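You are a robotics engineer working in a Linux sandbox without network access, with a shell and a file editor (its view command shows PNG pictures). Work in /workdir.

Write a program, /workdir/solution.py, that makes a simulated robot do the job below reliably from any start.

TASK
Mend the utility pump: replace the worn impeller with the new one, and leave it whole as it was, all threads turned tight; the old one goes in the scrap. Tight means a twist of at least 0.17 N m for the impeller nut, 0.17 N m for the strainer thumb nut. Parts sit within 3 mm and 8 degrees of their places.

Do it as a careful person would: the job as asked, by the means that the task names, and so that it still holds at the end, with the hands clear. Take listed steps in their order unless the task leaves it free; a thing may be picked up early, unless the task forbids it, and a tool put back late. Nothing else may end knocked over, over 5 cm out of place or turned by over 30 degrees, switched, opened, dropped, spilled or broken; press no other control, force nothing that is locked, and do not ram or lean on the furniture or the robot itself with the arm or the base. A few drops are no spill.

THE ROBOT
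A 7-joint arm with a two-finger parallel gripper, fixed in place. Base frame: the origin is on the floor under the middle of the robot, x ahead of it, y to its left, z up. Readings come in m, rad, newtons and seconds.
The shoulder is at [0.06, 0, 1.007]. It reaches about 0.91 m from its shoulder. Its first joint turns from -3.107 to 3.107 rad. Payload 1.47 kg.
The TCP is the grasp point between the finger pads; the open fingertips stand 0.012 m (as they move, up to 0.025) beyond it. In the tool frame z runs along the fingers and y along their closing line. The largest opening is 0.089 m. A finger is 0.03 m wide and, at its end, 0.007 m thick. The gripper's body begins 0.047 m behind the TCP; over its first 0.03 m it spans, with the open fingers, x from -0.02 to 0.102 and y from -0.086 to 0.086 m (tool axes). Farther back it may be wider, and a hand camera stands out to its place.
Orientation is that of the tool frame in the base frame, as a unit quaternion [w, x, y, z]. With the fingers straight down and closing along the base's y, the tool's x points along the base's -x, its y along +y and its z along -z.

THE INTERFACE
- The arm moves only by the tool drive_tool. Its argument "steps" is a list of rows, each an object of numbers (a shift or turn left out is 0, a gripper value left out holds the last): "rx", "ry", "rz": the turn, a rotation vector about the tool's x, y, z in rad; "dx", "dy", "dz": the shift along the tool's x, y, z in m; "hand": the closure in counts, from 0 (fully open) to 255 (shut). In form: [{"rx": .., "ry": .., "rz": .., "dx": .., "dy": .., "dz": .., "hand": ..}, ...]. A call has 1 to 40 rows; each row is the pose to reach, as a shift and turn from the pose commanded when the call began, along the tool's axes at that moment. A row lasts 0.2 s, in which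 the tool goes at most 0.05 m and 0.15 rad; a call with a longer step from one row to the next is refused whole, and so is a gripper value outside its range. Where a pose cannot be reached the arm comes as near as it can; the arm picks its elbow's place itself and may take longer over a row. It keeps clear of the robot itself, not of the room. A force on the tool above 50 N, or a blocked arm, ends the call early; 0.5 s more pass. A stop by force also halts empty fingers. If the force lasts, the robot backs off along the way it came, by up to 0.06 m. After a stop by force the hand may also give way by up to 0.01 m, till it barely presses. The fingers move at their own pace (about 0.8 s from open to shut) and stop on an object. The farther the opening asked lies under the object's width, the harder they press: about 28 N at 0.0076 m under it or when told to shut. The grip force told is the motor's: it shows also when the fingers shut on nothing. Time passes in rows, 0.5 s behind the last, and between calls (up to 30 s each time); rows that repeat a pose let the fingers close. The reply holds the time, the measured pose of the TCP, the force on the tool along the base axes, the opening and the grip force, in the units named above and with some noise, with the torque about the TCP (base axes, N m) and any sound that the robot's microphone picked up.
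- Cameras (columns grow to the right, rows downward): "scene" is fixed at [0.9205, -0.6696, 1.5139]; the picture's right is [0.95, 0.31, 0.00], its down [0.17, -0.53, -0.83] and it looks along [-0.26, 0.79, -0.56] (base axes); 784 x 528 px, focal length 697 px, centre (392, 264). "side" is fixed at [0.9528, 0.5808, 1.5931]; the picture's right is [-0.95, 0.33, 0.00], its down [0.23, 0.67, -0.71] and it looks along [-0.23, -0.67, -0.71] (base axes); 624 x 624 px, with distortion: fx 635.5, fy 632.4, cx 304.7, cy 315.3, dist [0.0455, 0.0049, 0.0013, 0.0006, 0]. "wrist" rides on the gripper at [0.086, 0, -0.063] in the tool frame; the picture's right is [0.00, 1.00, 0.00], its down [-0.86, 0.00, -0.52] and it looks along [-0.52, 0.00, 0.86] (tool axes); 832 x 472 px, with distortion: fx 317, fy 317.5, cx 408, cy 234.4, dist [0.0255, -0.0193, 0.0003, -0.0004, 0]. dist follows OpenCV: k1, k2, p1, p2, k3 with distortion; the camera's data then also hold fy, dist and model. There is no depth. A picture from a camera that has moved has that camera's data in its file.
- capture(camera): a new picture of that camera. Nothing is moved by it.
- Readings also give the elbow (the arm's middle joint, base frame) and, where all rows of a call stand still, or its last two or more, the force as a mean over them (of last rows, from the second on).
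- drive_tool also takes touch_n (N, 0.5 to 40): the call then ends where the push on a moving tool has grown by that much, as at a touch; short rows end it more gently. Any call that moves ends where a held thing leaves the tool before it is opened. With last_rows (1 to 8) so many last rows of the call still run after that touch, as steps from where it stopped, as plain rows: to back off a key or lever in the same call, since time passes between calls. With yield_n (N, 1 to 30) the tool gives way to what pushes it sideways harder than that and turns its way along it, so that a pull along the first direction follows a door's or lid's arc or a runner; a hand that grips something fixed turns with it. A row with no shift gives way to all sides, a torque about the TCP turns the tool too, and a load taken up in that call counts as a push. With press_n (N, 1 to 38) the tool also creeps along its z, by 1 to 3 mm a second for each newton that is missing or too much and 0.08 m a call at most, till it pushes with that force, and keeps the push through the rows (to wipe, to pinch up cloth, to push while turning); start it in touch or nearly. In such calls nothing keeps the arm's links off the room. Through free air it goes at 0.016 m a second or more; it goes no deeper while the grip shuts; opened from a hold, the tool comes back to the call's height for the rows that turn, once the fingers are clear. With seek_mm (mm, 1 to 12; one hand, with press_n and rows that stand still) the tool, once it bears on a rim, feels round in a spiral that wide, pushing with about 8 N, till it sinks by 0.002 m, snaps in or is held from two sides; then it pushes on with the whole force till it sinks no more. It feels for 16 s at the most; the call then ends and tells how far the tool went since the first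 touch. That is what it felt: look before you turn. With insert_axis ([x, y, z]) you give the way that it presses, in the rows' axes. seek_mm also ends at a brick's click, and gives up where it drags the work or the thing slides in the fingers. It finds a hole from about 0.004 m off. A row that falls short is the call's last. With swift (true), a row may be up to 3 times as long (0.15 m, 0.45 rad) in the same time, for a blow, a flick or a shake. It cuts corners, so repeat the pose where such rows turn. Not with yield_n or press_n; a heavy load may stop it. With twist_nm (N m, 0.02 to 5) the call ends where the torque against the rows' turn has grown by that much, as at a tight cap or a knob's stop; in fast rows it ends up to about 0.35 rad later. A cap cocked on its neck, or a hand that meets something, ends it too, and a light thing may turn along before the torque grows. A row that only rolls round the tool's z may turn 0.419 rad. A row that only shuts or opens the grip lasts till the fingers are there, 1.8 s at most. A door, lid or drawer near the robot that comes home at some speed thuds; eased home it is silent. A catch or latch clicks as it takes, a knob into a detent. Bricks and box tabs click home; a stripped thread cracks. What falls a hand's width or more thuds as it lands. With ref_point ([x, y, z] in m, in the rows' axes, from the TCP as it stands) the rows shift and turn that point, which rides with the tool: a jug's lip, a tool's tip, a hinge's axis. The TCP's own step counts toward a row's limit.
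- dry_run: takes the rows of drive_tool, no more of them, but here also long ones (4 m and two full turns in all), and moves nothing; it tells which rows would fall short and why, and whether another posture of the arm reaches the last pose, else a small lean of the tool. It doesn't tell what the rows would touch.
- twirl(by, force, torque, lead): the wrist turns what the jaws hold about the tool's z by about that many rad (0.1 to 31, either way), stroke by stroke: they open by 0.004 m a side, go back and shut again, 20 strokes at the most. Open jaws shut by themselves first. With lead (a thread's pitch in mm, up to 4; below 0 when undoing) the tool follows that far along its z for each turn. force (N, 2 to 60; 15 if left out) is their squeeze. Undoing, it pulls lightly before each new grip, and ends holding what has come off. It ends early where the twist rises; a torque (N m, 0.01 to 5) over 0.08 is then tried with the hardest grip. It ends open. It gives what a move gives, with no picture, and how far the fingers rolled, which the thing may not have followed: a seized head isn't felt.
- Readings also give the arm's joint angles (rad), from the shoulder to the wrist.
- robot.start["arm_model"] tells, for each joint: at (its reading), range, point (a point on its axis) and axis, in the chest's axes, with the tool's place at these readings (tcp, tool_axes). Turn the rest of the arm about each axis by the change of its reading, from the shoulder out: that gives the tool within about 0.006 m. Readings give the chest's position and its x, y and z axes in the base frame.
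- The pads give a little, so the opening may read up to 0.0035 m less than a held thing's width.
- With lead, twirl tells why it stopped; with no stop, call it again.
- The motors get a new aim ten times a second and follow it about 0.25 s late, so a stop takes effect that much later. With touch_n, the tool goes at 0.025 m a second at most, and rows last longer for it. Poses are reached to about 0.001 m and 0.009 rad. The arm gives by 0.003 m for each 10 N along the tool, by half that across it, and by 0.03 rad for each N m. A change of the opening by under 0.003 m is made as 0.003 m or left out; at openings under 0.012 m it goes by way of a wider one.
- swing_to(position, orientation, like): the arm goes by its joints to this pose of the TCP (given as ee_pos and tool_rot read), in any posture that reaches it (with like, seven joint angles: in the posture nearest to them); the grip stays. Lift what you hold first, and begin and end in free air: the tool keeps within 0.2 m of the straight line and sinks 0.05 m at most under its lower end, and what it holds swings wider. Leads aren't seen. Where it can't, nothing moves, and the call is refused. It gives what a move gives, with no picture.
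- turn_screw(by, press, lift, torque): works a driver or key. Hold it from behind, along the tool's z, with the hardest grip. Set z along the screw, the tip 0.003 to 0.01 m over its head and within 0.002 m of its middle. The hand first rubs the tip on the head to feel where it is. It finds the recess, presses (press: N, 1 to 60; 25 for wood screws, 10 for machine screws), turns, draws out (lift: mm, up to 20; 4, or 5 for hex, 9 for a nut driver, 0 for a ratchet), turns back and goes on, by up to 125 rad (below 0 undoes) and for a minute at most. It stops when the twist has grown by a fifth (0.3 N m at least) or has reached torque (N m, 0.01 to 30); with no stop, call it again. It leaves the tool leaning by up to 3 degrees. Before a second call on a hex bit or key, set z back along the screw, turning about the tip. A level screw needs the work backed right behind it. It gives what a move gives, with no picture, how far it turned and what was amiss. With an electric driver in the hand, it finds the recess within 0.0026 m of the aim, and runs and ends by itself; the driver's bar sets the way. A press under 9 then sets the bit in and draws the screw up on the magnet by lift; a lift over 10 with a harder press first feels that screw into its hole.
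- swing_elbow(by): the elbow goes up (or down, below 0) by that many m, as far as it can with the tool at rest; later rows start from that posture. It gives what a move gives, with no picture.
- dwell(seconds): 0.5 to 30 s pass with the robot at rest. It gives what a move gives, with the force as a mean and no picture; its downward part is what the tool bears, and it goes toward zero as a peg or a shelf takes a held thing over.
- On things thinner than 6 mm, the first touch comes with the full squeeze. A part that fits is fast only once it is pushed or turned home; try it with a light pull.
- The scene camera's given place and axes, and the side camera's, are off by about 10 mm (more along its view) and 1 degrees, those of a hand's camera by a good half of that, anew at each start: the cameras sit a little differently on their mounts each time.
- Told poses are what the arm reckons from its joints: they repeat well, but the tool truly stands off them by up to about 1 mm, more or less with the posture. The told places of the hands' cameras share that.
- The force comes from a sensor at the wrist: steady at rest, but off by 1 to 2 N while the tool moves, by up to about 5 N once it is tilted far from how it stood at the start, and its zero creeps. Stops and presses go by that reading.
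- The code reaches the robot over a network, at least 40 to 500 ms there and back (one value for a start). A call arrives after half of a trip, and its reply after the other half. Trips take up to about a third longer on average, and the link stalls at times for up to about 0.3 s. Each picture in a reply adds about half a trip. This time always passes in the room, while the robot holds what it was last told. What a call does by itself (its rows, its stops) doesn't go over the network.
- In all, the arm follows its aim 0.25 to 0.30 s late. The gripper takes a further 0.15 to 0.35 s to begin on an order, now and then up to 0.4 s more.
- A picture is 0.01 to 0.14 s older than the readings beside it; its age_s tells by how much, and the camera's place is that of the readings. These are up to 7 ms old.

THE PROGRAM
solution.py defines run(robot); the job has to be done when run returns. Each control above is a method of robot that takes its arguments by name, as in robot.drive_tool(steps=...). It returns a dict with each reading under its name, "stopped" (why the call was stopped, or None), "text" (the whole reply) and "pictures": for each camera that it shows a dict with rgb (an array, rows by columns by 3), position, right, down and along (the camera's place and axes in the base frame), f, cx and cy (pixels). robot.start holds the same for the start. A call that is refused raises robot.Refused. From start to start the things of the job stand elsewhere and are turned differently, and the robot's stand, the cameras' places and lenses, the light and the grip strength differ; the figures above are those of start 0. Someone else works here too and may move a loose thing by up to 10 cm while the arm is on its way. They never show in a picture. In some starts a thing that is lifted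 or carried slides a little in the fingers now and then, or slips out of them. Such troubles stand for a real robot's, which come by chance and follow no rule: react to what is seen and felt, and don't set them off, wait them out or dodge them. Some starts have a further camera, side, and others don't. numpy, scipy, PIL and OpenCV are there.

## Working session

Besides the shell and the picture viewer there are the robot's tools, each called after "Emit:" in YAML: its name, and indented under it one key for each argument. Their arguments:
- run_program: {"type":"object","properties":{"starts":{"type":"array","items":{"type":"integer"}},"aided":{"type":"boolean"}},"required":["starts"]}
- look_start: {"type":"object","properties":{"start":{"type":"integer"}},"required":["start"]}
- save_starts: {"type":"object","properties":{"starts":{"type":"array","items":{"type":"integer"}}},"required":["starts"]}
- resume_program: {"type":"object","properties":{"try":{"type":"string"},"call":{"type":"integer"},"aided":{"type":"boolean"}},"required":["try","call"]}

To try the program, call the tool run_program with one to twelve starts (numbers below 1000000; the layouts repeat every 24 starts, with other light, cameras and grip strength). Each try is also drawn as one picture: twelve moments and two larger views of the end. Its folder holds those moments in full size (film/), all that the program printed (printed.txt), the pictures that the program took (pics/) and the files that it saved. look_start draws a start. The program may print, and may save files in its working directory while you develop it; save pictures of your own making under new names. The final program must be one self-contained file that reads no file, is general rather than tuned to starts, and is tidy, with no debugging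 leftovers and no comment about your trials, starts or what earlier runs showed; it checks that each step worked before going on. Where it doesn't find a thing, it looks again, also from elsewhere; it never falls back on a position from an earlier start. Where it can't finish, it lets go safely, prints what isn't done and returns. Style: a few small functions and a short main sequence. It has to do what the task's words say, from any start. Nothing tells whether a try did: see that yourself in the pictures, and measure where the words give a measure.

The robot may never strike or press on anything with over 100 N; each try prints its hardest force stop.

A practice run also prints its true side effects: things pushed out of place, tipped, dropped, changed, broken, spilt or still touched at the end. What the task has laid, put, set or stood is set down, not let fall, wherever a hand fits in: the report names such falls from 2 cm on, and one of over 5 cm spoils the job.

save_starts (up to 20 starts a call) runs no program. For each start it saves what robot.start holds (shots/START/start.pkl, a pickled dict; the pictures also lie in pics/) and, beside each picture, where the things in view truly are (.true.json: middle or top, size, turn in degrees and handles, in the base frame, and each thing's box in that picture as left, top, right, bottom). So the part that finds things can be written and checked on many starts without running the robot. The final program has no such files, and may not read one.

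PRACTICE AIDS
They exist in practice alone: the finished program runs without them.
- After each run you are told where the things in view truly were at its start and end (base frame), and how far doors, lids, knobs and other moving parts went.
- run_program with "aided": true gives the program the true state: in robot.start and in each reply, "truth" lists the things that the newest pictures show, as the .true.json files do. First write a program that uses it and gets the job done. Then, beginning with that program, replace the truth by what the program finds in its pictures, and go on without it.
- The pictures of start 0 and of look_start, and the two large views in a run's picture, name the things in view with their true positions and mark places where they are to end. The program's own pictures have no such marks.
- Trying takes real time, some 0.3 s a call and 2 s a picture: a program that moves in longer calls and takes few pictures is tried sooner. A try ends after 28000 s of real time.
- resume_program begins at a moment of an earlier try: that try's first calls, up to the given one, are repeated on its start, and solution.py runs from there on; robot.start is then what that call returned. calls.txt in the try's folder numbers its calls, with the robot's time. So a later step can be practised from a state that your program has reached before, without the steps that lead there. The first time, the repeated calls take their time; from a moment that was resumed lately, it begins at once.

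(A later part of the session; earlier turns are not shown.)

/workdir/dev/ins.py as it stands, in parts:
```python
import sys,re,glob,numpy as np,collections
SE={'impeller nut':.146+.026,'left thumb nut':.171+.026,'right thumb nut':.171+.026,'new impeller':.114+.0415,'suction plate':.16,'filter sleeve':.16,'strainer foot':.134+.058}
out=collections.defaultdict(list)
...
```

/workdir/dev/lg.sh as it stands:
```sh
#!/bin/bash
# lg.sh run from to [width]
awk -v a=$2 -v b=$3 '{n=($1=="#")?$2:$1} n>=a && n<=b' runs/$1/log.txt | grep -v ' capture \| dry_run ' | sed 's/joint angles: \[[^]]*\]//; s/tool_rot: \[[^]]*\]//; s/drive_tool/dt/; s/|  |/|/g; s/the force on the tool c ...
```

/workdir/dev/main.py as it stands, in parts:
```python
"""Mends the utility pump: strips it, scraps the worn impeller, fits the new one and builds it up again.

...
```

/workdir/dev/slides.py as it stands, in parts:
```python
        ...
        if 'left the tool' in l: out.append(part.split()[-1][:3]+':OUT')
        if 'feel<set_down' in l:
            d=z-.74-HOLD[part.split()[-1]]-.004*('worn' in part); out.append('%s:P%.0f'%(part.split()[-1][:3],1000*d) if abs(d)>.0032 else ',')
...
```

```bash
cd /workdir && F='s/; the commanded pose.*//; s/<set_down//'; (dev/lg.sh 017_start35 83 96 250; echo; dev/lg.sh 017_start36 79 108 250 | grep -v look_at; echo;  dev/lg.sh 017_start32 220 256 250| grep -v look_at; echo; dev/lg.sh 017_start42 203 210 250) | sed "$F; s/strainer foot/SF/; s/suction plate/SP/"
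```

```text
83 dt [SF] feel<reach_for  :: t: 526.6 | [0.4873, 0.3897, 0.9324] | force: [-0.4, -0.1, 0.7] |  width: 0.0313 | force: 0.0 | 
84 dt [SF] set_fingers<take  :: t: 528.2 | [0.4874, 0.3892, 0.9322] | force: [-0.5, -0.2, 0.5] |  width: 0.0139 | force: 27.8 | 
# 85 choose SF cost 0.00 crowd 0.00 [256.2, 472.4, 798.3] y45 t0@-90 regrip None
86 dt [SF] move<rise<travel  :: t: 530.1 | [0.4877, 0.3896, 0.9913] | force: [-0.3, 0.0, 0.9] |  width: 0.0 | force: 20.7 | stopped in row 3: the held thing left the tool
87 dt [SF] set_fingers  :: t: 531.7 | [0.4876, 0.3897, 0.9911] | force: [-0.1, 0.2, 0.5] |  width: 0.0319 | force: 0.1 | 
88 dt [SF] move<travel<look_at<locate  :: t: 532.8 | [0.4882, 0.3889, 0.9783] | force: [-0.4, 0.0, 0.8] |  width: 0.0319 | force: 0.0 | 
# 89 confirm ok at [487.8, 389.3, 874.3] y-45 t0@-90 :: 0.69 [488.5, 389.1, 874.3] y-46 t0@-90 / 0.00 None true-est [0.5, -0.1, -0.8] tilt 0
# 90 choose SF cost 0.00 crowd 5.82 [488.5, 389.1, 932.3] y44 t0@-90 regrip None
91 dt [SF] move<rise<travel<reach_for  :: t: 535.0 | [0.4876, 0.3893, 1.0031] | force: [0.0, 0.1, 0.3] |  width: 0.0319 | force: 0.0 | 
92 dt [SF] move<travel<reach_for  :: t: 536.0 | [0.4889, 0.389, 1.0018] | force: [-0.2, 0.4, 0.5] |  width: 0.0319 | force: 0.1 | 
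93 dt [SF] feel<reach_for  :: t: 539.6 | [0.4883, 0.3892, 0.9324] | force: [-0.2, 0.0, 0.7] |  width: 0.0319 | force: 0.1 | 
94 dt [SF] set_fingers<take  :: t: 541.0 | [0.4881, 0.3892, 0.9324] | force: [-0.5, -0.2, 0.8] |  width: 0.0139 | force: 28.2 | 
# 95 choose SF cost 0.00 crowd 0.00 [256.2, 472.4, 798.3] y45 t0@-90 regrip None
96 dt [SF] move<rise<travel  :: t: 543.1 | [0.4879, 0.3889, 0.9898] | force: [-0.2, 0.2, -0.8] |  width: 0.0139 | force: 27.6 | 

79 dt [SF] feel<reach_for  :: t: 524.7 | [0.5585, 0.2473, 0.9315] | force: [0.1, 0.5, -0.4] |  width: 0.0312 | force: 0.1 | 
80 dt [SF] set_fingers<take  :: t: 526.3 | [0.5584, 0.2474, 0.9318] | force: [0.0, 0.6, 0.1] |  width: 0.014 | force: 27.9 | 
# 81 choose SF cost 0.00 crowd 0.00 [321.0, 324.9, 797.8] y45 t0@-90 regrip None
82 dt [SF] move<rise<travel  :: t: 528.6 | [0.558, 0.2471, 0.9901] | force: [0.1, 0.3, -0.5] |  width: 0.0 | force: 21.6 | stopped in row 3: the held thing left the tool
83 dt [SF] set_fingers  :: t: 530.2 | [0.558, 0.247, 0.9901] | force: [0.0, 0.3, -0.6] |  width: 0.032 | force: 0.1 | 
# 85 confirm NONE at [558.2, 248.1, 873.8] y-45 t0@-90 :: 0.37 [553.6, 243.2, 873.8] y-51 t0@-90 / 0.00 None true-est [-3.2, -5.1, 9.7] tilt 8
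86 dt [SF] set_fingers<hunt<locate  :: t: 533.9 | [0.5582, 0.2481, 0.9779] | force: [0.3, 0.3, -0.5] |  width: 0.088 | force: 0.0 | 
# 95 inspect SF 0.62 at [558.2, 248.1, 873.8] -> [556.5, 240.5, 883.1] y-52 t8@-234 :: 0.20 [559.0, 248.5, 897.8] y-55 t0@-90 / 0.67 [556.5, 240.5, 883.1] y-52 t8@-234 true-est [0.4, 0.0, 0.6] tilt 8
# 97 choose SF cost 0.00 crowd 5.49 [551.9, 246.7, 940.6] y38 t8@-234 regrip None
98 dt [SF] set_fingers<reach_for  :: t: 558.3 | [0.5578, 0.2482, 0.9769] | force: [-0.1, 0.5, -0.3] |  width: 0.0312 | force: 0.0 | 
99 dt [SF] move<rise<travel<reach_for  :: t: 559.7 | [0.5573, 0.248, 1.0109] | force: [-0.1, 0.3, -0.7] |  width: 0.0312 | force: 0.0 | 
100 dt [SF] move<travel<reach_for  :: t: 562.0 | [0.5525, 0.2462, 1.0105] | force: [0.3, 0.6, -0.2] |  width: 0.0312 | force: 0.2 | 
101 dt [SF] feel<reach_for  :: t: 563.1 | [0.551, 0.2473, 1.0102] | force: [-0.2, 0.4, -0.3] |  width: 0.0312 | force: 0.0 | 
# 102 confirm ok at [556.5, 240.5, 883.1] y-52 t8@-234 :: 0.76 [556.4, 240.5, 883.1] y-52 t8@-233 / 0.00 None true-est [0.5, -0.1, 0.6] tilt 8
103 dt [SF] feel<reach_for  :: t: 566.6 | [0.5521, 0.2472, 0.9655] | force: [0.1, 0.7, -0.2] |  width: 0.0312 | force: 0.1 | 
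# 104 confirm ok at [556.4, 240.5, 883.1] y-52 t8@-233 :: 0.73 [556.4, 240.4, 883.1] y-52 t8@-233 / 0.00 None true-est [0.5, -0.1, 0.6] tilt 8
105 dt [SF] feel<reach_for  :: t: 569.3 | [0.5521, 0.2462, 0.9412] | force: [-0.1, 0.2, -0.3] |  width: 0.0312 | force: 0.1 | 
106 dt [SF] set_fingers<take  :: t: 570.9 | [0.5516, 0.2467, 0.9415] | force: [-1.2, 1.7, -0.1] |  width: 0.014 | force: 28.4 | 
# 107 choose SF cost 0.00 crowd 0.00 [321.0, 324.9, 797.8] y45 t0@-90 regrip None
108 dt [SF] move<rise<travel  :: t: 573.0 | [0.5509, 0.2467, 0.9981] | force: [0.0, 0.5, -1.4] |  width: 0.014 | force: 27.6 | 

# 220 confirm ok at [338.9, 553.4, 739.8] y-45 t0@-90 :: 0.73 [339.0, 553.9, 739.8] y-45 t0@-90 / 0.00 None true-est [-0.0, 0.1, 0.2] tilt 0
221 dt [SP] feel<reach_for  :: t: 1084.8 | [0.3392, 0.5541, 0.7947] | force: [-0.9, -0.4, -0.2] |  width: 0.0557 | force: 0.0 | 
# 222 confirm ok at [339.0, 553.9, 739.8] y-45 t0@-90 :: 0.65 [339.3, 554.2, 739.8] y-45 t0@-90 / 0.00 None true-est [-0.3, -0.2, 0.2] tilt 0
223 dt [SP] feel<reach_for  :: t: 1087.2 | [0.3387, 0.5541, 0.7702] | force: [-0.9, -0.3, -0.4] |  width: 0.0557 | force: 0.1 | 
224 dt [SP] set_fingers<take  :: t: 1088.7 | [0.3387, 0.554, 0.7703] | force: [-0.8, -0.7, 0.7] |  width: 0.0387 | force: 28.0 | 
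225 dt [SP] move<rise<travel<insert  :: t: 1090.8 | [0.3391, 0.5545, 0.8583] | force: [-0.9, -0.1, -0.2] |  width: 0.0187 | force: 0.1 | stopped in row 5: the held thing left the tool
226 dt [SP] set_fingers  :: t: 1092.4 | [0.339, 0.5545, 0.8578] | force: [-1.1, -0.6, -0.7] |  width: 0.0557 | force: 0.1 | 
# 229 confirm ok at [339.1, 554.5, 739.8] y-45 t0@-90 :: 0.78 [339.1, 552.7, 739.8] y-45 t0@-90 / 0.00 None true-est [-0.1, 0.3, 0.2] tilt 0
# 230 choose SP cost 0.00 crowd 0.00 [339.1, 552.7, 769.8] y45 t0@-90 regrip None
231 dt [SP] move<travel<reach_for  :: t: 1098.0 | [0.3393, 0.5527, 0.8406] | force: [-0.6, -0.4, -0.6] |  width: 0.0557 | force: 0.1 | 
232 dt [SP] feel<reach_for  :: t: 1098.9 | [0.3392, 0.5524, 0.8388] | force: [-0.9, -0.4, -0.7] |  width: 0.0557 | force: 0.1 | 
# 233 confirm ok at [339.1, 552.7, 739.8] y-45 t0@-90 :: 0.71 [339.5, 553.2, 739.8] y-45 t0@-90 / 0.00 None true-est [-0.5, -0.2, 0.2] tilt 0
234 dt [SP] feel<reach_for  :: t: 1102.1 | [0.3392, 0.5523, 0.7952] | force: [-0.8, -0.3, -0.5] |  width: 0.0557 | force: 0.0 | 
# 235 confirm ok at [339.5, 553.2, 739.8] y-45 t0@-90 :: 0.65 [339.3, 553.1, 739.8] y-45 t0@-90 / 0.00 None true-est [-0.3, -0.1, 0.2] tilt 0
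236 dt [SP] feel<reach_for  :: t: 1104.6 | [0.339, 0.5534, 0.7698] | force: [-0.8, -0.2, -0.3] |  width: 0.0557 | force: 0.2 | 
237 dt [SP] set_fingers<take  :: t: 1106.2 | [0.339, 0.5536, 0.7699] | force: [-0.8, -0.6, 0.2] |  width: 0.0387 | force: 27.8 | 
238 dt [SP] move<rise<travel<insert  :: t: 1109.2 | [0.3388, 0.5531, 0.978] | force: [-1.0, -0.5, -0.7] |  width: 0.0363 | force: 1.8 | 
239 dt [SP] move<travel<insert<fit  :: t: 1110.1 | [0.3433, 0.5449, 0.9778] | force: [-1.0, -0.3, -0.3] |  width: 0.0187 | force: 0.0 | heard: thud | stopped in row 1: the held thing left the tool
240 dt [SP] set_fingers  :: t: 1111.7 | [0.3435, 0.5448, 0.9777] | force: [-0.8, -0.5, -0.5] |  width: 0.0557 | force: 0.0 | 
# 242 confirm NONE at [343.3, 544.9, 739.8] y-45 t0@-90 :: 0.80 [339.8, 553.4, 739.8] y-45 t0@-90 / 0.00 None true-est [-4.3, 9.1, 0.2] tilt 0
243 dt [SP] set_fingers<hunt<locate  :: t: 1115.0 | [0.3435, 0.5448, 0.9698] | force: [-0.9, -0.6, -0.5] |  width: 0.0876 | force: 0.1 | 
# 251 inspect SP 0.67 at [339.7, 553.1, 739.8] -> [339.5, 553.6, 739.8] y-45 t0@-90 :: 0.67 [339.5, 553.6, 739.8] y-45 t0@-90 / 0.67 [339.5, 553.6, 739.7] y-45 t0@-90 true-est [-0.5, 0.4, 0.2] tilt 0
# 252 choose SP cost 0.00 crowd 0.00 [339.5, 553.6, 769.8] y45 t0@-90 regrip None
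253 dt [SP] set_fingers<reach_for  :: t: 1135.8 | [0.3395, 0.553, 0.8404] | force: [-1.0, -0.3, -0.7] |  width: 0.0557 | force: 0.1 | 
254 dt [SP] move<travel<reach_for  :: t: 1140.5 | [0.3403, 0.5542, 0.8405] | force: [-0.8, -0.2, -0.5] |  width: 0.0557 | force: 0.1 | 
255 dt [SP] move<travel<reach_for  :: t: 1141.5 | [0.3395, 0.5527, 0.8388] | force: [-0.7, -0.2, -0.5] |  width: 0.0557 | force: 0.0 | 
256 dt [SP] feel<reach_for  :: t: 1142.4 | [0.3393, 0.5544, 0.8402] | force: [-0.6, -0.1, -0.5] |  width: 0.0557 | force: 0.0 | 

# 203 confirm ok at [-52.9, 588.5, 739.4] y0 t0@-90 :: 0.73 [-53.0, 588.6, 739.4] y0 t0@-90 / 0.00 None true-est [-0.0, 0.4, 0.6] tilt 0
204 dt [SP] feel<reach_for  :: t: 1109.1 | [-0.053, 0.5882, 0.7692] | force: [0.3, 0.0, 0.1] |  width: 0.0551 | force: 0.1 | 
205 dt [SP] set_fingers<take  :: t: 1110.8 | [-0.053, 0.5882, 0.7695] | force: [0.5, 0.3, 0.3] |  width: 0.0389 | force: 27.6 | 
206 dt [SP] move<rise<travel<insert  :: t: 1112.8 | [-0.0526, 0.5884, 0.8617] | force: [0.7, 0.3, -0.2] |  width: 0.0183 | force: 0.1 | stopped in row 5: the held thing left the tool
207 dt [SP] set_fingers  :: t: 1114.7 | [-0.0525, 0.5885, 0.8618] | force: [0.5, 0.4, -0.1] |  width: 0.0551 | force: 0.1 | 
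208 dt [SP] move<rise<travel<look_at  :: t: 1116.9 | [-0.0528, 0.5882, 0.9687] | force: [0.5, 0.2, 0.0] |  width: 0.0551 | force: 0.0 | 
209 dt [SP] move<travel<look_at<locate  :: t: 1118.0 | [-0.0528, 0.5881, 0.9697] | force: [0.5, 0.4, 0.1] |  width: 0.0551 | force: 0.0 | 
# 210 confirm ok at [-52.6, 588.4, 739.4] y0 t0@-90 :: 0.86 [-52.6, 588.8, 739.4] y1 t0@-90 / 0.00 None true-est [0.6, 0.2, 0.6] tilt 0
```

```bash
cd /workdir && F='s/| force: \[[^]]*\] | //'; (dev/lg.sh 017_start28 140 232 250| grep -v look_at; echo; dev/lg.sh 017_start29 196 220 250 | grep -v look_at) | sed "$F; s/worn impeller/WI/; s/suction plate/SP/"; cat dev/slides.py
```

```text
140 dt [WI] feel<reach_for  :: t: 803.4 | [0.5594, 0.3187, 0.8954]  width: 0.0373 | force: 0.0 | 
141 dt [WI] set_fingers<take  :: t: 804.8 | [0.5593, 0.3186, 0.896]  width: 0.0205 | force: 27.7 | 
142 dt [WI] move<rise<search<locate_tray  :: t: 806.7 | [0.559, 0.3185, 1.0004]  width: 0.0205 | force: 28.2 | 
143 dt [WI] move<search<locate_tray<set_down  :: t: 808.5 | [0.7384, 0.1638, 1.001]  width: 0.0 | force: 20.6 | heard: thud | stopped in row 7: the held thing left the tool
144 dt [WI] set_fingers  :: t: 810.0 | [0.7384, 0.1641, 1.0008]  width: 0.0381 | force: 0.2 | 
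# 146 confirm NONE at [738.4, 163.8, 744.2] y-75 t0@-90 :: 0.18 [744.5, 160.9, 744.2] y-69 t0@-90 / 0.00 None true-est [26.6, -23.8, -5.2] tilt 0
147 dt [WI] set_fingers<hunt<locate  :: t: 814.4 | [0.7389, 0.1634, 0.9728]  width: 0.0872 | force: 0.1 | 
# 156 inspect WI 0.16 at [738.4, 163.8, 744.2] -> [759.3, 176.3, 744.2] y-94 t0@-90 :: 0.16 [759.3, 176.3, 744.2] y-94 t0@-90 / 0.18 [770.1, 181.1, 762.6] y-50 t45@-142 true-est [5.7, -36.3, -5.2] tilt 0
# 192 inspect WI 0.54 at [697.5, 266.6, 740.2] -> [697.2, 267.0, 740.2] y-47 t0@-90 :: 0.54 [697.2, 267.0, 740.2] y-47 t0@-90 / 0.56 [697.2, 267.2, 742.0] y-47 t1@-85 true-est [-0.2, -1.0, -0.2] tilt 0
# 193 choose WI cost 1.04 crowd 6.75 [698.0, 267.7, 785.7] y-137 t26@-137 regrip -26
194 dt [WI] set_fingers<reach_for  :: t: 905.3 | [0.698, 0.2673, 1.0515]  width: 0.0381 | force: 0.0 | 
195 dt [WI] move<travel<reach_for  :: t: 909.9 | [0.6974, 0.2671, 1.0503]  width: 0.0381 | force: 0.0 | 
196 dt [WI] move<travel<reach_for  :: t: 912.4 | [0.698, 0.2683, 1.0498]  width: 0.0381 | force: 0.1 | 
197 dt [WI] feel<reach_for  :: t: 920.7 | [0.6977, 0.2672, 0.8562]  width: 0.0381 | force: 0.0 | 
# 198 confirm ok at [697.2, 267.0, 740.2] y-47 t0@-90 :: 0.52 [696.7, 265.5, 740.2] y-48 t0@-90 / 0.00 None true-est [0.3, 0.5, -0.2] tilt 0
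199 dt [WI] feel<reach_for  :: t: 923.4 | [0.6984, 0.2657, 0.8109]  width: 0.0381 | force: 0.1 | 
# 200 confirm ok at [696.7, 265.5, 740.2] y-48 t0@-90 :: 0.47 [696.4, 265.0, 740.2] y-48 t0@-90 / 0.00 None true-est [0.6, 1.0, -0.2] tilt 0
201 dt [WI] feel<reach_for  :: t: 925.3 | [0.6967, 0.2664, 0.7853]  width: 0.0381 | force: 0.0 | 
202 dt [WI] set_fingers<take  :: t: 926.7 | [0.6967, 0.2664, 0.7855]  width: 0.0205 | force: 28.2 | 
# 205 choose WI cost 0.01 crowd 0.00 [317.4, 252.1, 785.7] y30 t26@30 regrip None
206 dt [WI] move<rise<travel<set_down  :: t: 930.8 | [0.6967, 0.2657, 1.0738]  width: 0.0205 | force: 28.1 | 
207 dt [WI] move<travel<set_down  :: t: 935.4 | [0.444, 0.2562, 1.0751]  width: 0.0205 | force: 28.0 | 
208 dt [WI] move<travel<set_down  :: t: 938.0 | [0.317, 0.2527, 1.0744]  width: 0.0205 | force: 27.9 | 
209 dt [WI] move<set_down  :: t: 939.8 | [0.3181, 0.2526, 0.841]  width: 0.0205 | force: 27.7 | 
210 dt [WI] feel<set_down  :: t: 943.0 | [0.318, 0.2524, 0.7853]  width: 0.0205 | force: 27.5 | stopped in row 2: touch
211 dt [WI] set_fingers<set_down  :: t: 944.4 | [0.318, 0.2525, 0.7853]  width: 0.0383 | force: 0.0 | 
212 dt [WI] move<rise<set_down  :: t: 945.8 | [0.3179, 0.2521, 0.8562]  width: 0.0383 | force: 0.0 | 
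# 216 confirm ok at [318.3, 252.6, 740.2] y120 t0@-270 :: 0.69 [318.2, 253.3, 740.2] y120 t0@-90 / 0.00 None true-est [-0.2, -0.3, -0.2] tilt 0
# 217 choose WI cost 0.00 crowd 0.00 [318.2, 253.3, 781.7] y210 t0@-90 regrip None
218 dt [WI] move<travel<reach_for  :: t: 956.1 | [0.3185, 0.2531, 0.8519]  width: 0.0383 | force: 0.1 | 
219 dt [WI] feel<reach_for  :: t: 956.9 | [0.3181, 0.2528, 0.8516]  width: 0.0383 | force: 0.0 | 
# 220 confirm ok at [318.2, 253.3, 740.2] y120 t0@-90 :: 0.64 [317.5, 252.6, 740.2] y120 t0@-90 / 0.00 None true-est [0.5, 0.4, -0.2] tilt 0
221 dt [WI] feel<reach_for  :: t: 959.6 | [0.3176, 0.2529, 0.8065]  width: 0.0383 | force: 0.2 | 
# 222 confirm ok at [317.5, 252.6, 740.2] y120 t0@-90 :: 0.55 [317.4, 252.6, 740.2] y120 t0@-90 / 0.00 None true-est [0.6, 0.4, -0.2] tilt 0
223 dt [WI] feel<reach_for  :: t: 961.5 | [0.3173, 0.2519, 0.7815]  width: 0.0383 | force: 0.2 | 
224 dt [WI] set_fingers<take  :: t: 963.1 | [0.3172, 0.2524, 0.7815]  width: 0.0205 | force: 27.5 | 
225 dt [WI] move<rise<search<locate_tray  :: t: 965.9 | [0.3166, 0.2513, 1.0003]  width: 0.0205 | force: 27.5 | 
226 dt [WI] move<search<locate_tray<set_down  :: t: 970.7 | [0.6256, 0.1783, 1.0]  width: 0.0205 | force: 28.2 | 
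227 dt [WI] move<search<locate_tray<set_down  :: t: 973.1 | [0.7646, 0.1419, 1.0019]  width: 0.0205 | force: 28.3 | 
# 229 choose WI cost 0.07 crowd 0.00 [766.3, 140.8, 785.7] y180 t0@-90 regrip None
230 dt [WI] move<travel<set_down<scrap  :: t: 978.4 | [0.7657, 0.1412, 0.9962]  width: 0.0205 | force: 27.8 | 
231 dt [WI] move<travel<set_down<scrap  :: t: 979.6 | [0.7668, 0.1406, 0.997]  width: 0.0205 | force: 28.3 | 
232 dt [WI] move<set_down<scrap  :: t: 981.9 | [0.7658, 0.1408, 0.8418]  width: 0.0205 | force: 27.9 | 

# 196 choose SP cost 0.00 crowd 0.00 [438.0, 247.4, 770.1] y60 t0@-90 regrip None
197 dt [SP] set_fingers<reach_for  :: t: 1047.0 | [0.4386, 0.2481, 0.9774]  width: 0.0556 | force: 0.0 | 
198 dt [SP] move<travel<reach_for  :: t: 1048.6 | [0.4388, 0.2475, 0.8408]  width: 0.0556 | force: 0.0 | 
199 dt [SP] feel<reach_for  :: t: 1049.6 | [0.4382, 0.2476, 0.8395]  width: 0.0556 | force: 0.1 | 
# 200 confirm ok at [438.0, 247.4, 740.1] y-30 t0@-90 :: 0.83 [439.0, 248.0, 740.1] y-30 t0@-90 / 0.00 None true-est [0.0, 0.0, -0.1] tilt 0
201 dt [SP] feel<reach_for  :: t: 1053.0 | [0.4386, 0.2473, 0.7954]  width: 0.0556 | force: 0.0 | 
# 202 confirm NONE at [439.0, 248.0, 740.1] y-30 t0@-90 :: 0.15 [444.1, 241.7, 740.1] y-5 t0@-90 / 0.00 None true-est [56.0, -30.0, -0.1] tilt 0
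# 202 reach_for FALSE SP
# 205 confirm NONE at [439.0, 248.0, 740.1] y-30 t0@-90 :: 0.13 [436.9, 243.1, 740.1] y-35 t0@-90 / 0.00 None true-est [56.0, -30.0, -0.1] tilt 0
206 dt [SP] set_fingers<hunt<locate  :: t: 1059.7 | [0.4395, 0.2474, 0.9694]  width: 0.0876 | force: 0.1 | 
# 217 inspect SP 0.81 at [495.5, 217.5, 740.1] -> [495.3, 217.9, 740.1] y-30 t0@-90 :: 0.81 [495.3, 217.9, 740.1] y-30 t0@-90 / 0.81 [495.3, 218.0, 740.0] y-30 t0@-90 true-est [-0.3, 0.1, -0.1] tilt 0
# 218 choose SP cost 0.09 crowd 0.00 [495.3, 217.9, 770.1] y-120 t0@-90 regrip None
219 dt [SP] set_fingers<reach_for  :: t: 1097.4 | [0.4951, 0.2177, 0.858]  width: 0.0556 | force: 0.1 | 
220 dt [SP] move<travel<reach_for  :: t: 1100.2 | [0.4954, 0.2181, 0.8403]  width: 0.0556 | force: 0.0 | 
import sys,re,glob,numpy as np
HOLD={'nut':.027,'foot':.058,'sleeve':.026,'plate':.03,'impeller':.0415}
for R in sorted(sum([glob.glob('/workdir/runs/%s*'%a) for a in sys.argv[1:]],[])):
    out=[]; z0=None; pz=None; F=0
    for l in open(R+'/log.txt'):
        if l.startswith('#'):
            if ' pump ' in l: pz=eval(l.split('pump ')[1].split(' mount')[0])[2]
            if ' held ' in l:
                h=eval(l.split('held ')[1].split(' agr')[0]); out.append('%s:F(%.0f,%.0f,%.0f|%.0f,%.0f)'%(part.split()[-1][:3],*h[:3],h[4]/17.4,h[5]/17.4) if max(map(abs,h[:3]))>2.2 else '.')
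            continue
        part=l.split('[')[1].split(']')[0]
        m=re.search(r'ee_pos: (\[[^]]*\])',l)
        if not m: continue
        z=eval(m.group(1))[2]; F=max(F,float(re.search(r'grip_force: ([\d.]+)',l).group(1)))
        if 'left the tool' in l: out.append(part.split()[-1][:3]+':OUT')
        if 'feel<set_down' in l:
            d=z-.74-HOLD[part.split()[-1]]-.004*('worn' in part); out.append('%s:P%.0f'%(part.split()[-1][:3],1000*d) if abs(d)>.0032 else ',')
    print(R.split('/')[-1],'z',pz,'F',F,' '.join(out))
```

```bash
cd /workdir; wc -l dev/main.py; sed -n 1,420p dev/main.py
```

```text
1173 dev/main.py
"""Mends the utility pump: strips it, scraps the worn impeller, fits the new one and builds it up again.

Parts are found by fitting their edges to pictures from the wrist camera, which is first calibrated on the pump.
A pose is x, y, z, yaw and a lean about the base's x and y. A part's origin is the middle of its underside.
The hand's pose has its origin at the TCP, its x toward the camera and its z back along the fingers.
The pump's own frame has x to the right along its two studs, y away from the robot and z up from the bench.
"""
from collections import namedtuple
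from contextlib import suppress
from dataclasses import dataclass, field
from itertools import product

import cv2
import numpy as np
from scipy.optimize import least_squares
from scipy.spatial.transform import Rotation

UP = np.array([0.0, 0.0, 1.0])
QUARTER = np.pi / 2
SHOULDER = np.array([0.06, 0.0, 1.007])
WIDE_OPEN = 0.089
FINGER_HALF_WIDTH, FINGER_LENGTH = 0.015, 0.025
WRIST_RANGE = 2.9
HAND_TILTS = np.radians(np.linspace(-35, 60, 11))   # about the closing line, camera upward; more meets the bench
TOUCH_GIVE = 0.0005         # how far a touch presses on before it stops
USUAL_BENCH_HEIGHT = 0.74   # only aims the first looks; the true height is felt
BENCH_CORNER = np.array([-0.31, -0.27])     # its front left corner in the pump's frame
PUMP_HEIGHT = 0.181
LOOK_HEIGHT = 0.23
STUD_OFFSET = 0.056
THREAD_LENGTH, THREAD_PITCH = 0.006, 0.001
TIGHT = 0.25                # N m, with a margin over the 0.17 asked for
TRAY_SIZE = np.array([0.122, 0.132])
TRAY_HEIGHT, TRAY_FLOOR = 0.022, 0.004
MAP_REACH, MAP_CELL = 0.5, 0.0025
EDGE_FLOOR = 0.015          # colour gradients weaker than this are grain
FAIR_FIT, GOOD_FIT = 0.35, 0.5  # agreement needed where a part is expected, and elsewhere
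ATTEMPTS = 16
VIEWPOINTS = ((0, 0, 0), (0, 0.08, 1.3), (0, 0.08, -1.3), (-0.13, 0.08, 0), (0.13, 0.08, 0), (0, 0.04, 2.6))


class Unfinished(Exception):
    """The job cannot go on."""


class Slipped(Exception):
    """The part is no longer between the fingers."""


# ---------------------------------------------------------------- geometry

def wrap(angle, period=2 * np.pi):
    return (angle + period / 2) % period - period / 2


def heading(angle):
    return np.stack([np.cos(angle), np.sin(angle), 0 * angle], -1)


def around(count):
    return np.linspace(0, 2 * np.pi, count, endpoint=False)


def at_height(point, z):
    return np.array([point[0], point[1], z])


def apart(a, b):
    """The level distance between points."""
    return np.linalg.norm(a[..., :2] - b[..., :2], axis=-1)


def azimuth(point, centre=SHOULDER):
    return np.arctan2(point[1] - centre[1], point[0] - centre[0])


def make_pose(position, yaw=0.0, lean=(0, 0)):
    return np.array([*position[:3], yaw, *lean[:2]], float)


def turn_of(pose):
    return cv2.Rodrigues(np.array([pose[4], pose[5], 0.0]))[0] @ cv2.Rodrigues(pose[3] * UP)[0]


def tilt_of(pose):
    return np.hypot(pose[4], pose[5])


def on_pose(pose, points):
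    return np.asarray(points) @ turn_of(pose).T + pose[:3]


def in_pose(pose, points):
    return (points - pose[:3]) @ turn_of(pose)


def pose_from(position, turn):
    lean = np.arccos(np.clip(turn[2, 2], -1, 1)) * heading(azimuth(turn[:, 2], UP) + QUARTER)
    return make_pose(position, azimuth(Rotation.from_rotvec(-lean).apply(turn[:, 0]), UP), lean)


def relative(frame, pose):
    return pose_from(in_pose(frame, pose[:3]), turn_of(frame).T @ turn_of(pose))


def absolute(frame, pose):
    return pose_from(on_pose(frame, pose[:3]), turn_of(frame) @ turn_of(pose))


def distance(a, b):
    """How unlike two poses are; a centimetre counts as much as 0.3 rad."""
    return np.linalg.norm((a - b) * [30, 30, 30, 1, 1, 1])


def floor_plan(centre, reach, cell):
    """A level square grid of points around the centre."""
    steps = cell * np.arange(-round(reach / cell), round(reach / cell) + 1)
    x, y = np.meshgrid(steps, steps)
    return np.stack([x, y, 0 * x], -1) + centre[:3]


def peaks(points, scores, count, spacing):
    """The best (score, point) pairs that lie at least the spacing apart."""
    points, scores = points.reshape(-1, 3), scores.ravel()
    for _ in range(count):
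        if len(scores) and np.isfinite(scores.max()):
            score, best = scores.max(), points[scores.argmax()]
            yield score, best
            far = np.linalg.norm(points - best, axis=1) > spacing
            points, scores = points[far], scores[far]


def best_first(pairs):
    return sorted(pairs, key=lambda pair: -pair[0])


def fingertip(width):
    """How far the fingertips stand beyond the TCP at this opening."""
    return np.interp(width, [0.022, 0.035, 0.05, 0.07, 0.089], [FINGER_LENGTH, 0.0245, 0.0226, 0.0187, 0.012])


def hand_points(width):
    """Points all over the hand at this opening, from boxes that are mirrored across its middle."""
    pad = width / 2
    boxes = [((-0.015, pad, -0.024), (0.015, pad + 0.007, 0.005)),              # fingertip
             ((-0.015, pad, 0.005), (0.015, pad + 0.018, 0.03)),                # knuckle
             ((-0.008, pad, 0.03), (0.008, 0.056 + 0.35 * width, 0.06)),        # link
             ((-0.026, 0, 0.047), (0.026, 0.052, 0.12)),                        # body
             ((-0.04, 0, 0.12), (0.04, 0.04, 0.26)),                            # wrist
             ((-0.06, 0, 0.075), (-0.03, 0.018, 0.115)),                        # box on its back
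             ((0.075, 0, 0.05), (0.111, 0.016, 0.095))]                         # camera
    half = np.vstack([list(product(*np.linspace(low, high, 3).T)) for low, high in boxes])
    return np.vstack([half, half * [1, -1, 1]])


# ---------------------------------------------------------------- the parts
# An edge sample is a point, a tangent, the normal of the wall that must face the camera (if any), and the range
# of the line of sight's z from which it shows.

FROM_ABOVE, FROM_BELOW = (0, 1), (-1, 0)


def ring(radius, z, x=0.0, wall=0, seen=FROM_ABOVE):
    out = heading(around(int(np.clip(4000 * radius, 24, 90))))
    return np.hstack([radius * out + [x, 0, z], np.cross(UP, out), wall * out, np.tile(seen, (len(out), 1))])


def drum(radius, low, high):
    """The rims of a round body from either end, and the lines along it that make its outline from the side."""
    lines = [[*radius * out + z * UP, *UP, *out, -0.75, 0.75]
             for out in heading(around(36)) for z in np.linspace(low, high, 9)[1:-1]]
    return [ring(radius, high), ring(radius, low, wall=1), np.array(lines),
            ring(radius, low, seen=FROM_BELOW), ring(radius, high, wall=1, seen=FROM_BELOW)]


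def nut(radius):
    """A round nut with a hole, that stands on a narrow boss."""
    return [*drum(radius, 0.0036, 0.014), ring(0.0033, 0.014, seen=(0.2, 1)), ring(0.0033, 0, seen=(-1, -0.2)),
            ring(0.007, 0, seen=FROM_BELOW), ring(0.007, 0, wall=1, seen=(0, 0.35))]


def ridge(corners, half_width, z, count, yaw=0.0):
    """Edge samples on both sides of a raised strip that runs through the corners."""
    turn = turn_of(make_pose(UP, yaw))[:, :2]
    rows = []
    for start, end in zip(corners, corners[1:]):
        along = turn @ np.subtract(end, start) / np.hypot(*np.subtract(end, start))
        for point, side in product(np.linspace(start, end, count + 2)[1:-1] @ turn.T, (-half_width, half_width)):
            rows.append([*point + z * UP + side * np.cross(UP, along), *along, 0, 0, 0, *FROM_ABOVE])
    return np.array(rows)


def at_studs(radius, z):
    return np.vstack([ring(radius, z, x) for x in (-STUD_OFFSET, STUD_OFFSET)])


def leans(tilts):
    """Each of these tilts, toward all sides."""
    return [tilt * side[:2] for tilt in tilts for side in heading(around(1 + round(13 * abs(np.sin(tilt)) ** 0.5)))]


@dataclass(eq=False)
class Kind:
    rings: list             # edges that look the same at every yaw
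    marks: list = ()        # edges that tell the yaw
    period: float = 0.0     # the turn after which the marks repeat
    hold: float = 0.0       # the TCP's height over the underside when it is gripped
    width: float = 0.0      # what the opening reads then
    squeeze: float = 0.02   # how far under that width the fingers are sent
    rests: tuple = (0,)     # the tilts at which it lies on a flat top
    slants: tuple = ()      # and those at which it may lean on something
    threaded: bool = False

    def __post_init__(self):
        self.rings, self.edges = np.vstack(self.rings), np.vstack([*self.rings, *self.marks])
        radii, heights = np.hypot(*self.edges[:, :2].T), self.edges[:, 2]
        self.radius, self.height = radii.max(), heights.max()
        self.solids = [(0, 0, 0, 0, radii[heights >= z].max(), z) for z in np.unique(heights)]
        self.opening, self.shut = self.width + 0.018, max(self.width - self.squeeze, 0)

    def centre(self, pose):
        return on_pose(pose, self.height / 2 * UP)

    def half_height(self, tilt):
        return self.radius * abs(np.sin(tilt)) + self.height / 2 * abs(np.cos(tilt))

    def foot(self, pose):
        """The point under its centre, as low as its lowest edge."""
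        return self.centre(pose) - self.half_height(tilt_of(pose)) * UP

    def resting(self, foot, yaw, lean=(0, 0)):
        return make_pose(foot[:3] - self.foot(make_pose(0 * UP, yaw, lean)), yaw, lean)


HANDLE = ridge([(0, -0.026), (0, 0.026)], 0.0069, 0.047, 12)
VANES = [ridge([(0.0065, 0.013), (0.0087, 0.0225), (0.0029, 0.034)], 0.0016, 0.014, 5, yaw) for yaw in around(6)]
BORE = [ring(0.0218, 0.022), ring(0.0218, 0.002, seen=FROM_BELOW), ring(0.0218, 0.002, wall=-1, seen=(0.5, 1))]
AS_A_NUT = dict(hold=0.026, rests=(0, QUARTER, np.pi), slants=(0.6, 2.5), threaded=True)

THUMB_NUT = Kind(nut(0.0115), width=0.0221, **AS_A_NUT)
IMPELLER_NUT = Kind(nut(0.0107), width=0.0203, **AS_A_NUT)
STRAINER = Kind([ring(0.07, 0.031)], [at_studs(0.0036, 0.031), HANDLE], np.pi,
                hold=0.058, width=0.0141, slants=(0.12, 0.25))
SLEEVE = Kind([*drum(0.0292, 0, 0.024), *BORE],
              hold=0.026, width=0.0568, squeeze=0.005, rests=(0, QUARTER), slants=(0.3, 0.6))
PLATE = Kind([ring(0.07, 0.004), ring(0.0207, 0.022), ring(0.0158, 0.022)], [at_studs(0.0036, 0.004)], np.pi,
             hold=0.03, width=0.0387, slants=(0.12, 0.25))
IMPELLER = Kind([ring(0.036, 0.0037), ring(0.0109, 0.026), ring(0.0034, 0.026)], VANES, np.pi / 3,
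                hold=0.0415, width=0.021, slants=(0.25, 0.5, 0.8))
WHOLE_PUMP = Kind([ring(0.07, 0.165)], [at_studs(0.0119, 0.179), at_studs(0.0033, 0.179)], np.pi)

# What covers the impeller, from the outside in, with each part's seat in the pump's frame.
COVERS = [("left thumb nut", THUMB_NUT, (-STUD_OFFSET, 0, 0.165)),
          ("right thumb nut", THUMB_NUT, (STUD_OFFSET, 0, 0.165)),
          ("strainer foot", STRAINER, (0, 0, 0.134)),
          ("filter sleeve", SLEEVE, (0, 0, 0.134)),
          ("suction plate", PLATE, (0, 0, 0.13)),
          ("impeller nut", IMPELLER_NUT, (0, 0, 0.14))]
IMPELLER_SEAT = (0, 0, 0.114)
FLANGE_SPOT = (0, -0.056, 0.13)

# Solids are rounded boxes (x, y, half length, half width, radius, top); a later one replaces what it covers.
PUMP_SOLIDS = [(0.3, 0.2, 0.33, 0.1, 0, 0.27),                                      # the chart behind it
               (0, 0, 0.085, 0.085, 0, 0.01),                                       # the cradle's board
               (0, 0, 0.078, 0.019, 0, 0.04), (0, 0, 0.019, 0.078, 0, 0.04),        # and its blocks
               (0.03, 0.08, 0, 0.02, 0.019, 0.14),                                  # the outlet
               (0, 0, 0, 0, 0.07, 0.13), (0, 0, 0, 0, 0.042, 0.114),                # the housing and its hollow
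               (0, 0, 0, 0, 0.003, 0.148),                                          # the shaft
               (-STUD_OFFSET, 0, 0, 0, 0.003, 0.174), (STUD_OFFSET, 0, 0, 0, 0.003, 0.174)]
TRAY_SOLIDS = [(0, 0, *TRAY_SIZE / 2, 0, TRAY_HEIGHT), (0, 0, *TRAY_SIZE / 2 - 0.005, 0, TRAY_FLOOR)]


@dataclass(eq=False)
class Part:
    name: str
    kind: Kind
    seat: np.ndarray
    pose: np.ndarray            # where it was last seen, or left
    spot: np.ndarray = None     # the place on the bench that is kept free for it

    @property
    def seated(self):
        off = self.pose - self.seat
        return apart(off, UP) < 0.003 and abs(off[2]) < 0.01 and tilt_of(off) < 0.1


# ---------------------------------------------------------------- pictures

def camera_axes(picture):
    return np.array([picture[axis] for axis in ("right", "down", "along")], float).T


def sample(image, pixels):
    pixels = np.asarray(pixels, np.float32)
    return cv2.remap(image, pixels[..., 0], pixels[..., 1], cv2.INTER_LINEAR)


def edge_tensor(tones):
    """Per pixel: the double-angle direction of the colour gradient, and its energy."""
    red, green, blue = cv2.split(tones)
    channels = cv2.merge([(red + 2 * green + blue) / 4, 1.5 * (red - green), 1.5 * (blue - green)])
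    gx, gy = (cv2.Sobel(channels, -1, *order, scale=1 / 8) for order in ((1, 0), (0, 1)))
    xx, yy, xy = ((a * b).sum(2) for a, b in ((gx, gx), (gy, gy), (gx, gy)))
    return cv2.merge([xx - yy, 2 * xy, xx + yy])


class View:
    """A picture with its camera; mount corrects the camera's told place and axes."""

    def __init__(self, picture, mount=np.zeros(6), hand=None):
        self.picture, self.hand = picture, hand
        self.tones = cv2.GaussianBlur(np.log(picture["rgb"].astype(np.float32) + 10), (0, 0), 1.0)
        self.edges = edge_tensor(self.tones)
        self.set_mount(mount)

    def set_mount(self, mount):
        told = camera_axes(self.picture)
        self.eye = self.picture["position"] + told @ mount[:3]
        self.axes = told @ Rotation.from_rotvec(mount[3:]).as_matrix()

    def project(self, points):
        x, y, depth = np.moveaxis((points - self.eye) @ self.axes, -1, 0)
        x, y = (np.clip(value / np.maximum(depth, 1e-3), -1.6, 1.6) for value in (x, y))
        k1, k2, p1, p2, k3 = self.picture.get("dist", np.zeros(5))
        r2 = x * x + y * y
        gain = 1 + r2 * (k1 + r2 * (k2 + r2 * k3))
        x, y = x * gain + 2 * p1 * x * y + p2 * (r2 + 2 * x * x), y * gain + 2 * p2 * x * y + p1 * (r2 + 2 * y * y)
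        f = self.picture["f"]
        return np.stack([f * x + self.picture["cx"], self.picture.get("fy", f) * y + self.picture["cy"]], -1)

    def shows(self, points):
        """Which points lie in the picture and not behind a finger."""
        pixels = self.project(points)
        shown = ((pixels > 4) & (pixels < np.array(self.tones.shape[1::-1]) - 5)).all(-1)
        if self.hand:
            pose, width = self.hand
            eye, ray = in_pose(pose, self.eye), (points - self.eye) @ turn_of(pose)
            for x in (0.016, 0.0, -0.016):
                share = np.clip((x - eye[0]) / np.minimum(ray[..., 0], -1e-6), 0, 1)
                px, py, pz = np.moveaxis(eye + share[..., None] * ray, -1, 0)
                behind, aside = fingertip(width) + 0.002 + pz, np.abs(py) - width / 2
                shown &= ~((abs(px) < 0.017) & (behind > 0) & (aside > -0.001) & (aside < 0.009 + 0.4 * behind))
        return shown

    def colour(self, name, points):
        """Which points of a grid show in this colour. Wood and greys differ only in warmth, paints also in tint."""
        red, green, blue = cv2.split(sample(self.tones, self.project(points)))
        warmth = 0.55 * (red - green) - 0.83 * (blue - green)
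        tint = 0.83 * (red - green) + 0.55 * (blue - green)
        tests = {"red": tint > 0.25,
                 "teal": (tint < -0.08) & (abs(warmth) < 0.3),
                 "black": (green < np.median(self.tones[..., 1])) & (abs(warmth) < 0.35) & (abs(tint) < 0.12),
                 "wood": (warmth > 0.15) & (warmth < 0.85) & (abs(tint) < 0.15)}
        return (tests[name] & self.shows(points)).astype(np.float32)


# ---------------------------------------------------------------- fitting edges

def facing(view, edges, pose):
    """The edge samples that are turned to the camera at this pose: their points, pixels and normals in the picture."""
    sight = in_pose(pose, view.eye) - edges[:, :3]
    sight /= np.linalg.norm(sight, axis=1, keepdims=True)
    walls = (edges[:, 6:9] * sight).sum(1)
    keep = np.where(edges[:, 5] == 1, abs(walls) < 0.085, walls >= 0.15 * edges[:, 6:9].any(1))
    edges = edges[keep & (edges[:, 9] < sight[:, 2]) & (sight[:, 2] <= edges[:, 10])]
    pixels = view.project(on_pose(pose, edges[:, :3]))
    tangents = view.project(on_pose(pose, edges[:, :3] + 1e-4 * edges[:, 3:6])) - pixels
    return edges[:, :3], pixels, tangents[:, ::-1] * [1, -1] / (np.linalg.norm(tangents, axis=1, keepdims=True) + 1e-9)


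def alignment(view, pixels, normals):
    """The edge energy at these pixels, and how much of it lies along the normals (below 0: across them)."""
    cos2, sin2, energy = cv2.split(sample(view.edges, pixels))
    nx, ny = normals[..., 0], normals[..., 1]
    return energy, cos2 * (nx * nx - ny * ny) + sin2 * 2 * nx * ny


def match(view, edges, pose, span):
    """For each sample that shows, the nearest clear edge within span pixels: points, pixels, normals and weights."""
    points, pixels, normals = facing(view, edges, pose)
    if not len(points):
        return points, pixels, normals, np.zeros(0)
    offsets = np.arange(-span - 0.5, span + 0.6, 0.5)
    energy, aligned = alignment(view, pixels[:, None] + offsets[:, None] * normals[:, None], normals[:, None])
    clarity = np.maximum(aligned / (energy + EDGE_FLOOR ** 2), 0)[:, 1:-1]
    size = np.sqrt(np.maximum(energy + aligned, 0))
    before, here, after = size[:, :-2], size[:, 1:-1], size[:, 2:]
    merit = ((here > before) & (here >= after)) * np.sqrt(here) * clarity * np.exp(-(offsets[1:-1] / span) ** 2)
    best = np.arange(len(points)), merit.argmax(1)
    shift = offsets[1:-1][best[1]] + 0.25 * (after - before)[best] / np.maximum((2 * here - before - after)[best], 1e-9)
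    found = points, pixels + np.clip(shift, -span, span)[:, None] * normals, normals, (merit[best] > 0) * clarity[best]
    shown = view.shows(on_pose(pose, points))
    return [values[shown] for values in found]


def misfit(view, pose, matches):
    points, pixels, normals, weights = matches
    return weights * ((view.project(on_pose(pose, points)) - pixels) * normals).sum(1)


def misfits(views, pose, matches):
    return np.concatenate([misfit(view, pose, found) for view, found in zip(views, matches)])


def agreement(views, edges, pose):
    """The share of the visible edges that the pictures bear out. It is low if those all run the same way."""
    borne = wanted = 0.0
    for view in views:
        _, _, normals, weights = found = match(view, edges, pose, 2)
        weights = weights * np.exp(-(misfit(view, pose, found) / np.maximum(weights, 1e-6) / 1.5) ** 2)
        spread, full = (abs(np.linalg.det(share * normals.T @ normals)) for share in (weights, 1))
        borne += len(weights) * np.sqrt(spread / max(full, 1))
        wanted += max(len(weights), 0.45 * len(facing(view, edges, pose)[0]), 1)
    return borne / wanted


def settle(residuals, start):
    """Robust least squares; the numbers are scaled so that 1 is a likely size for each."""
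    return least_squares(lambda x: np.append(residuals(x), x), start, loss="soft_l1", f_scale=0.5, max_nfev=25).x
```

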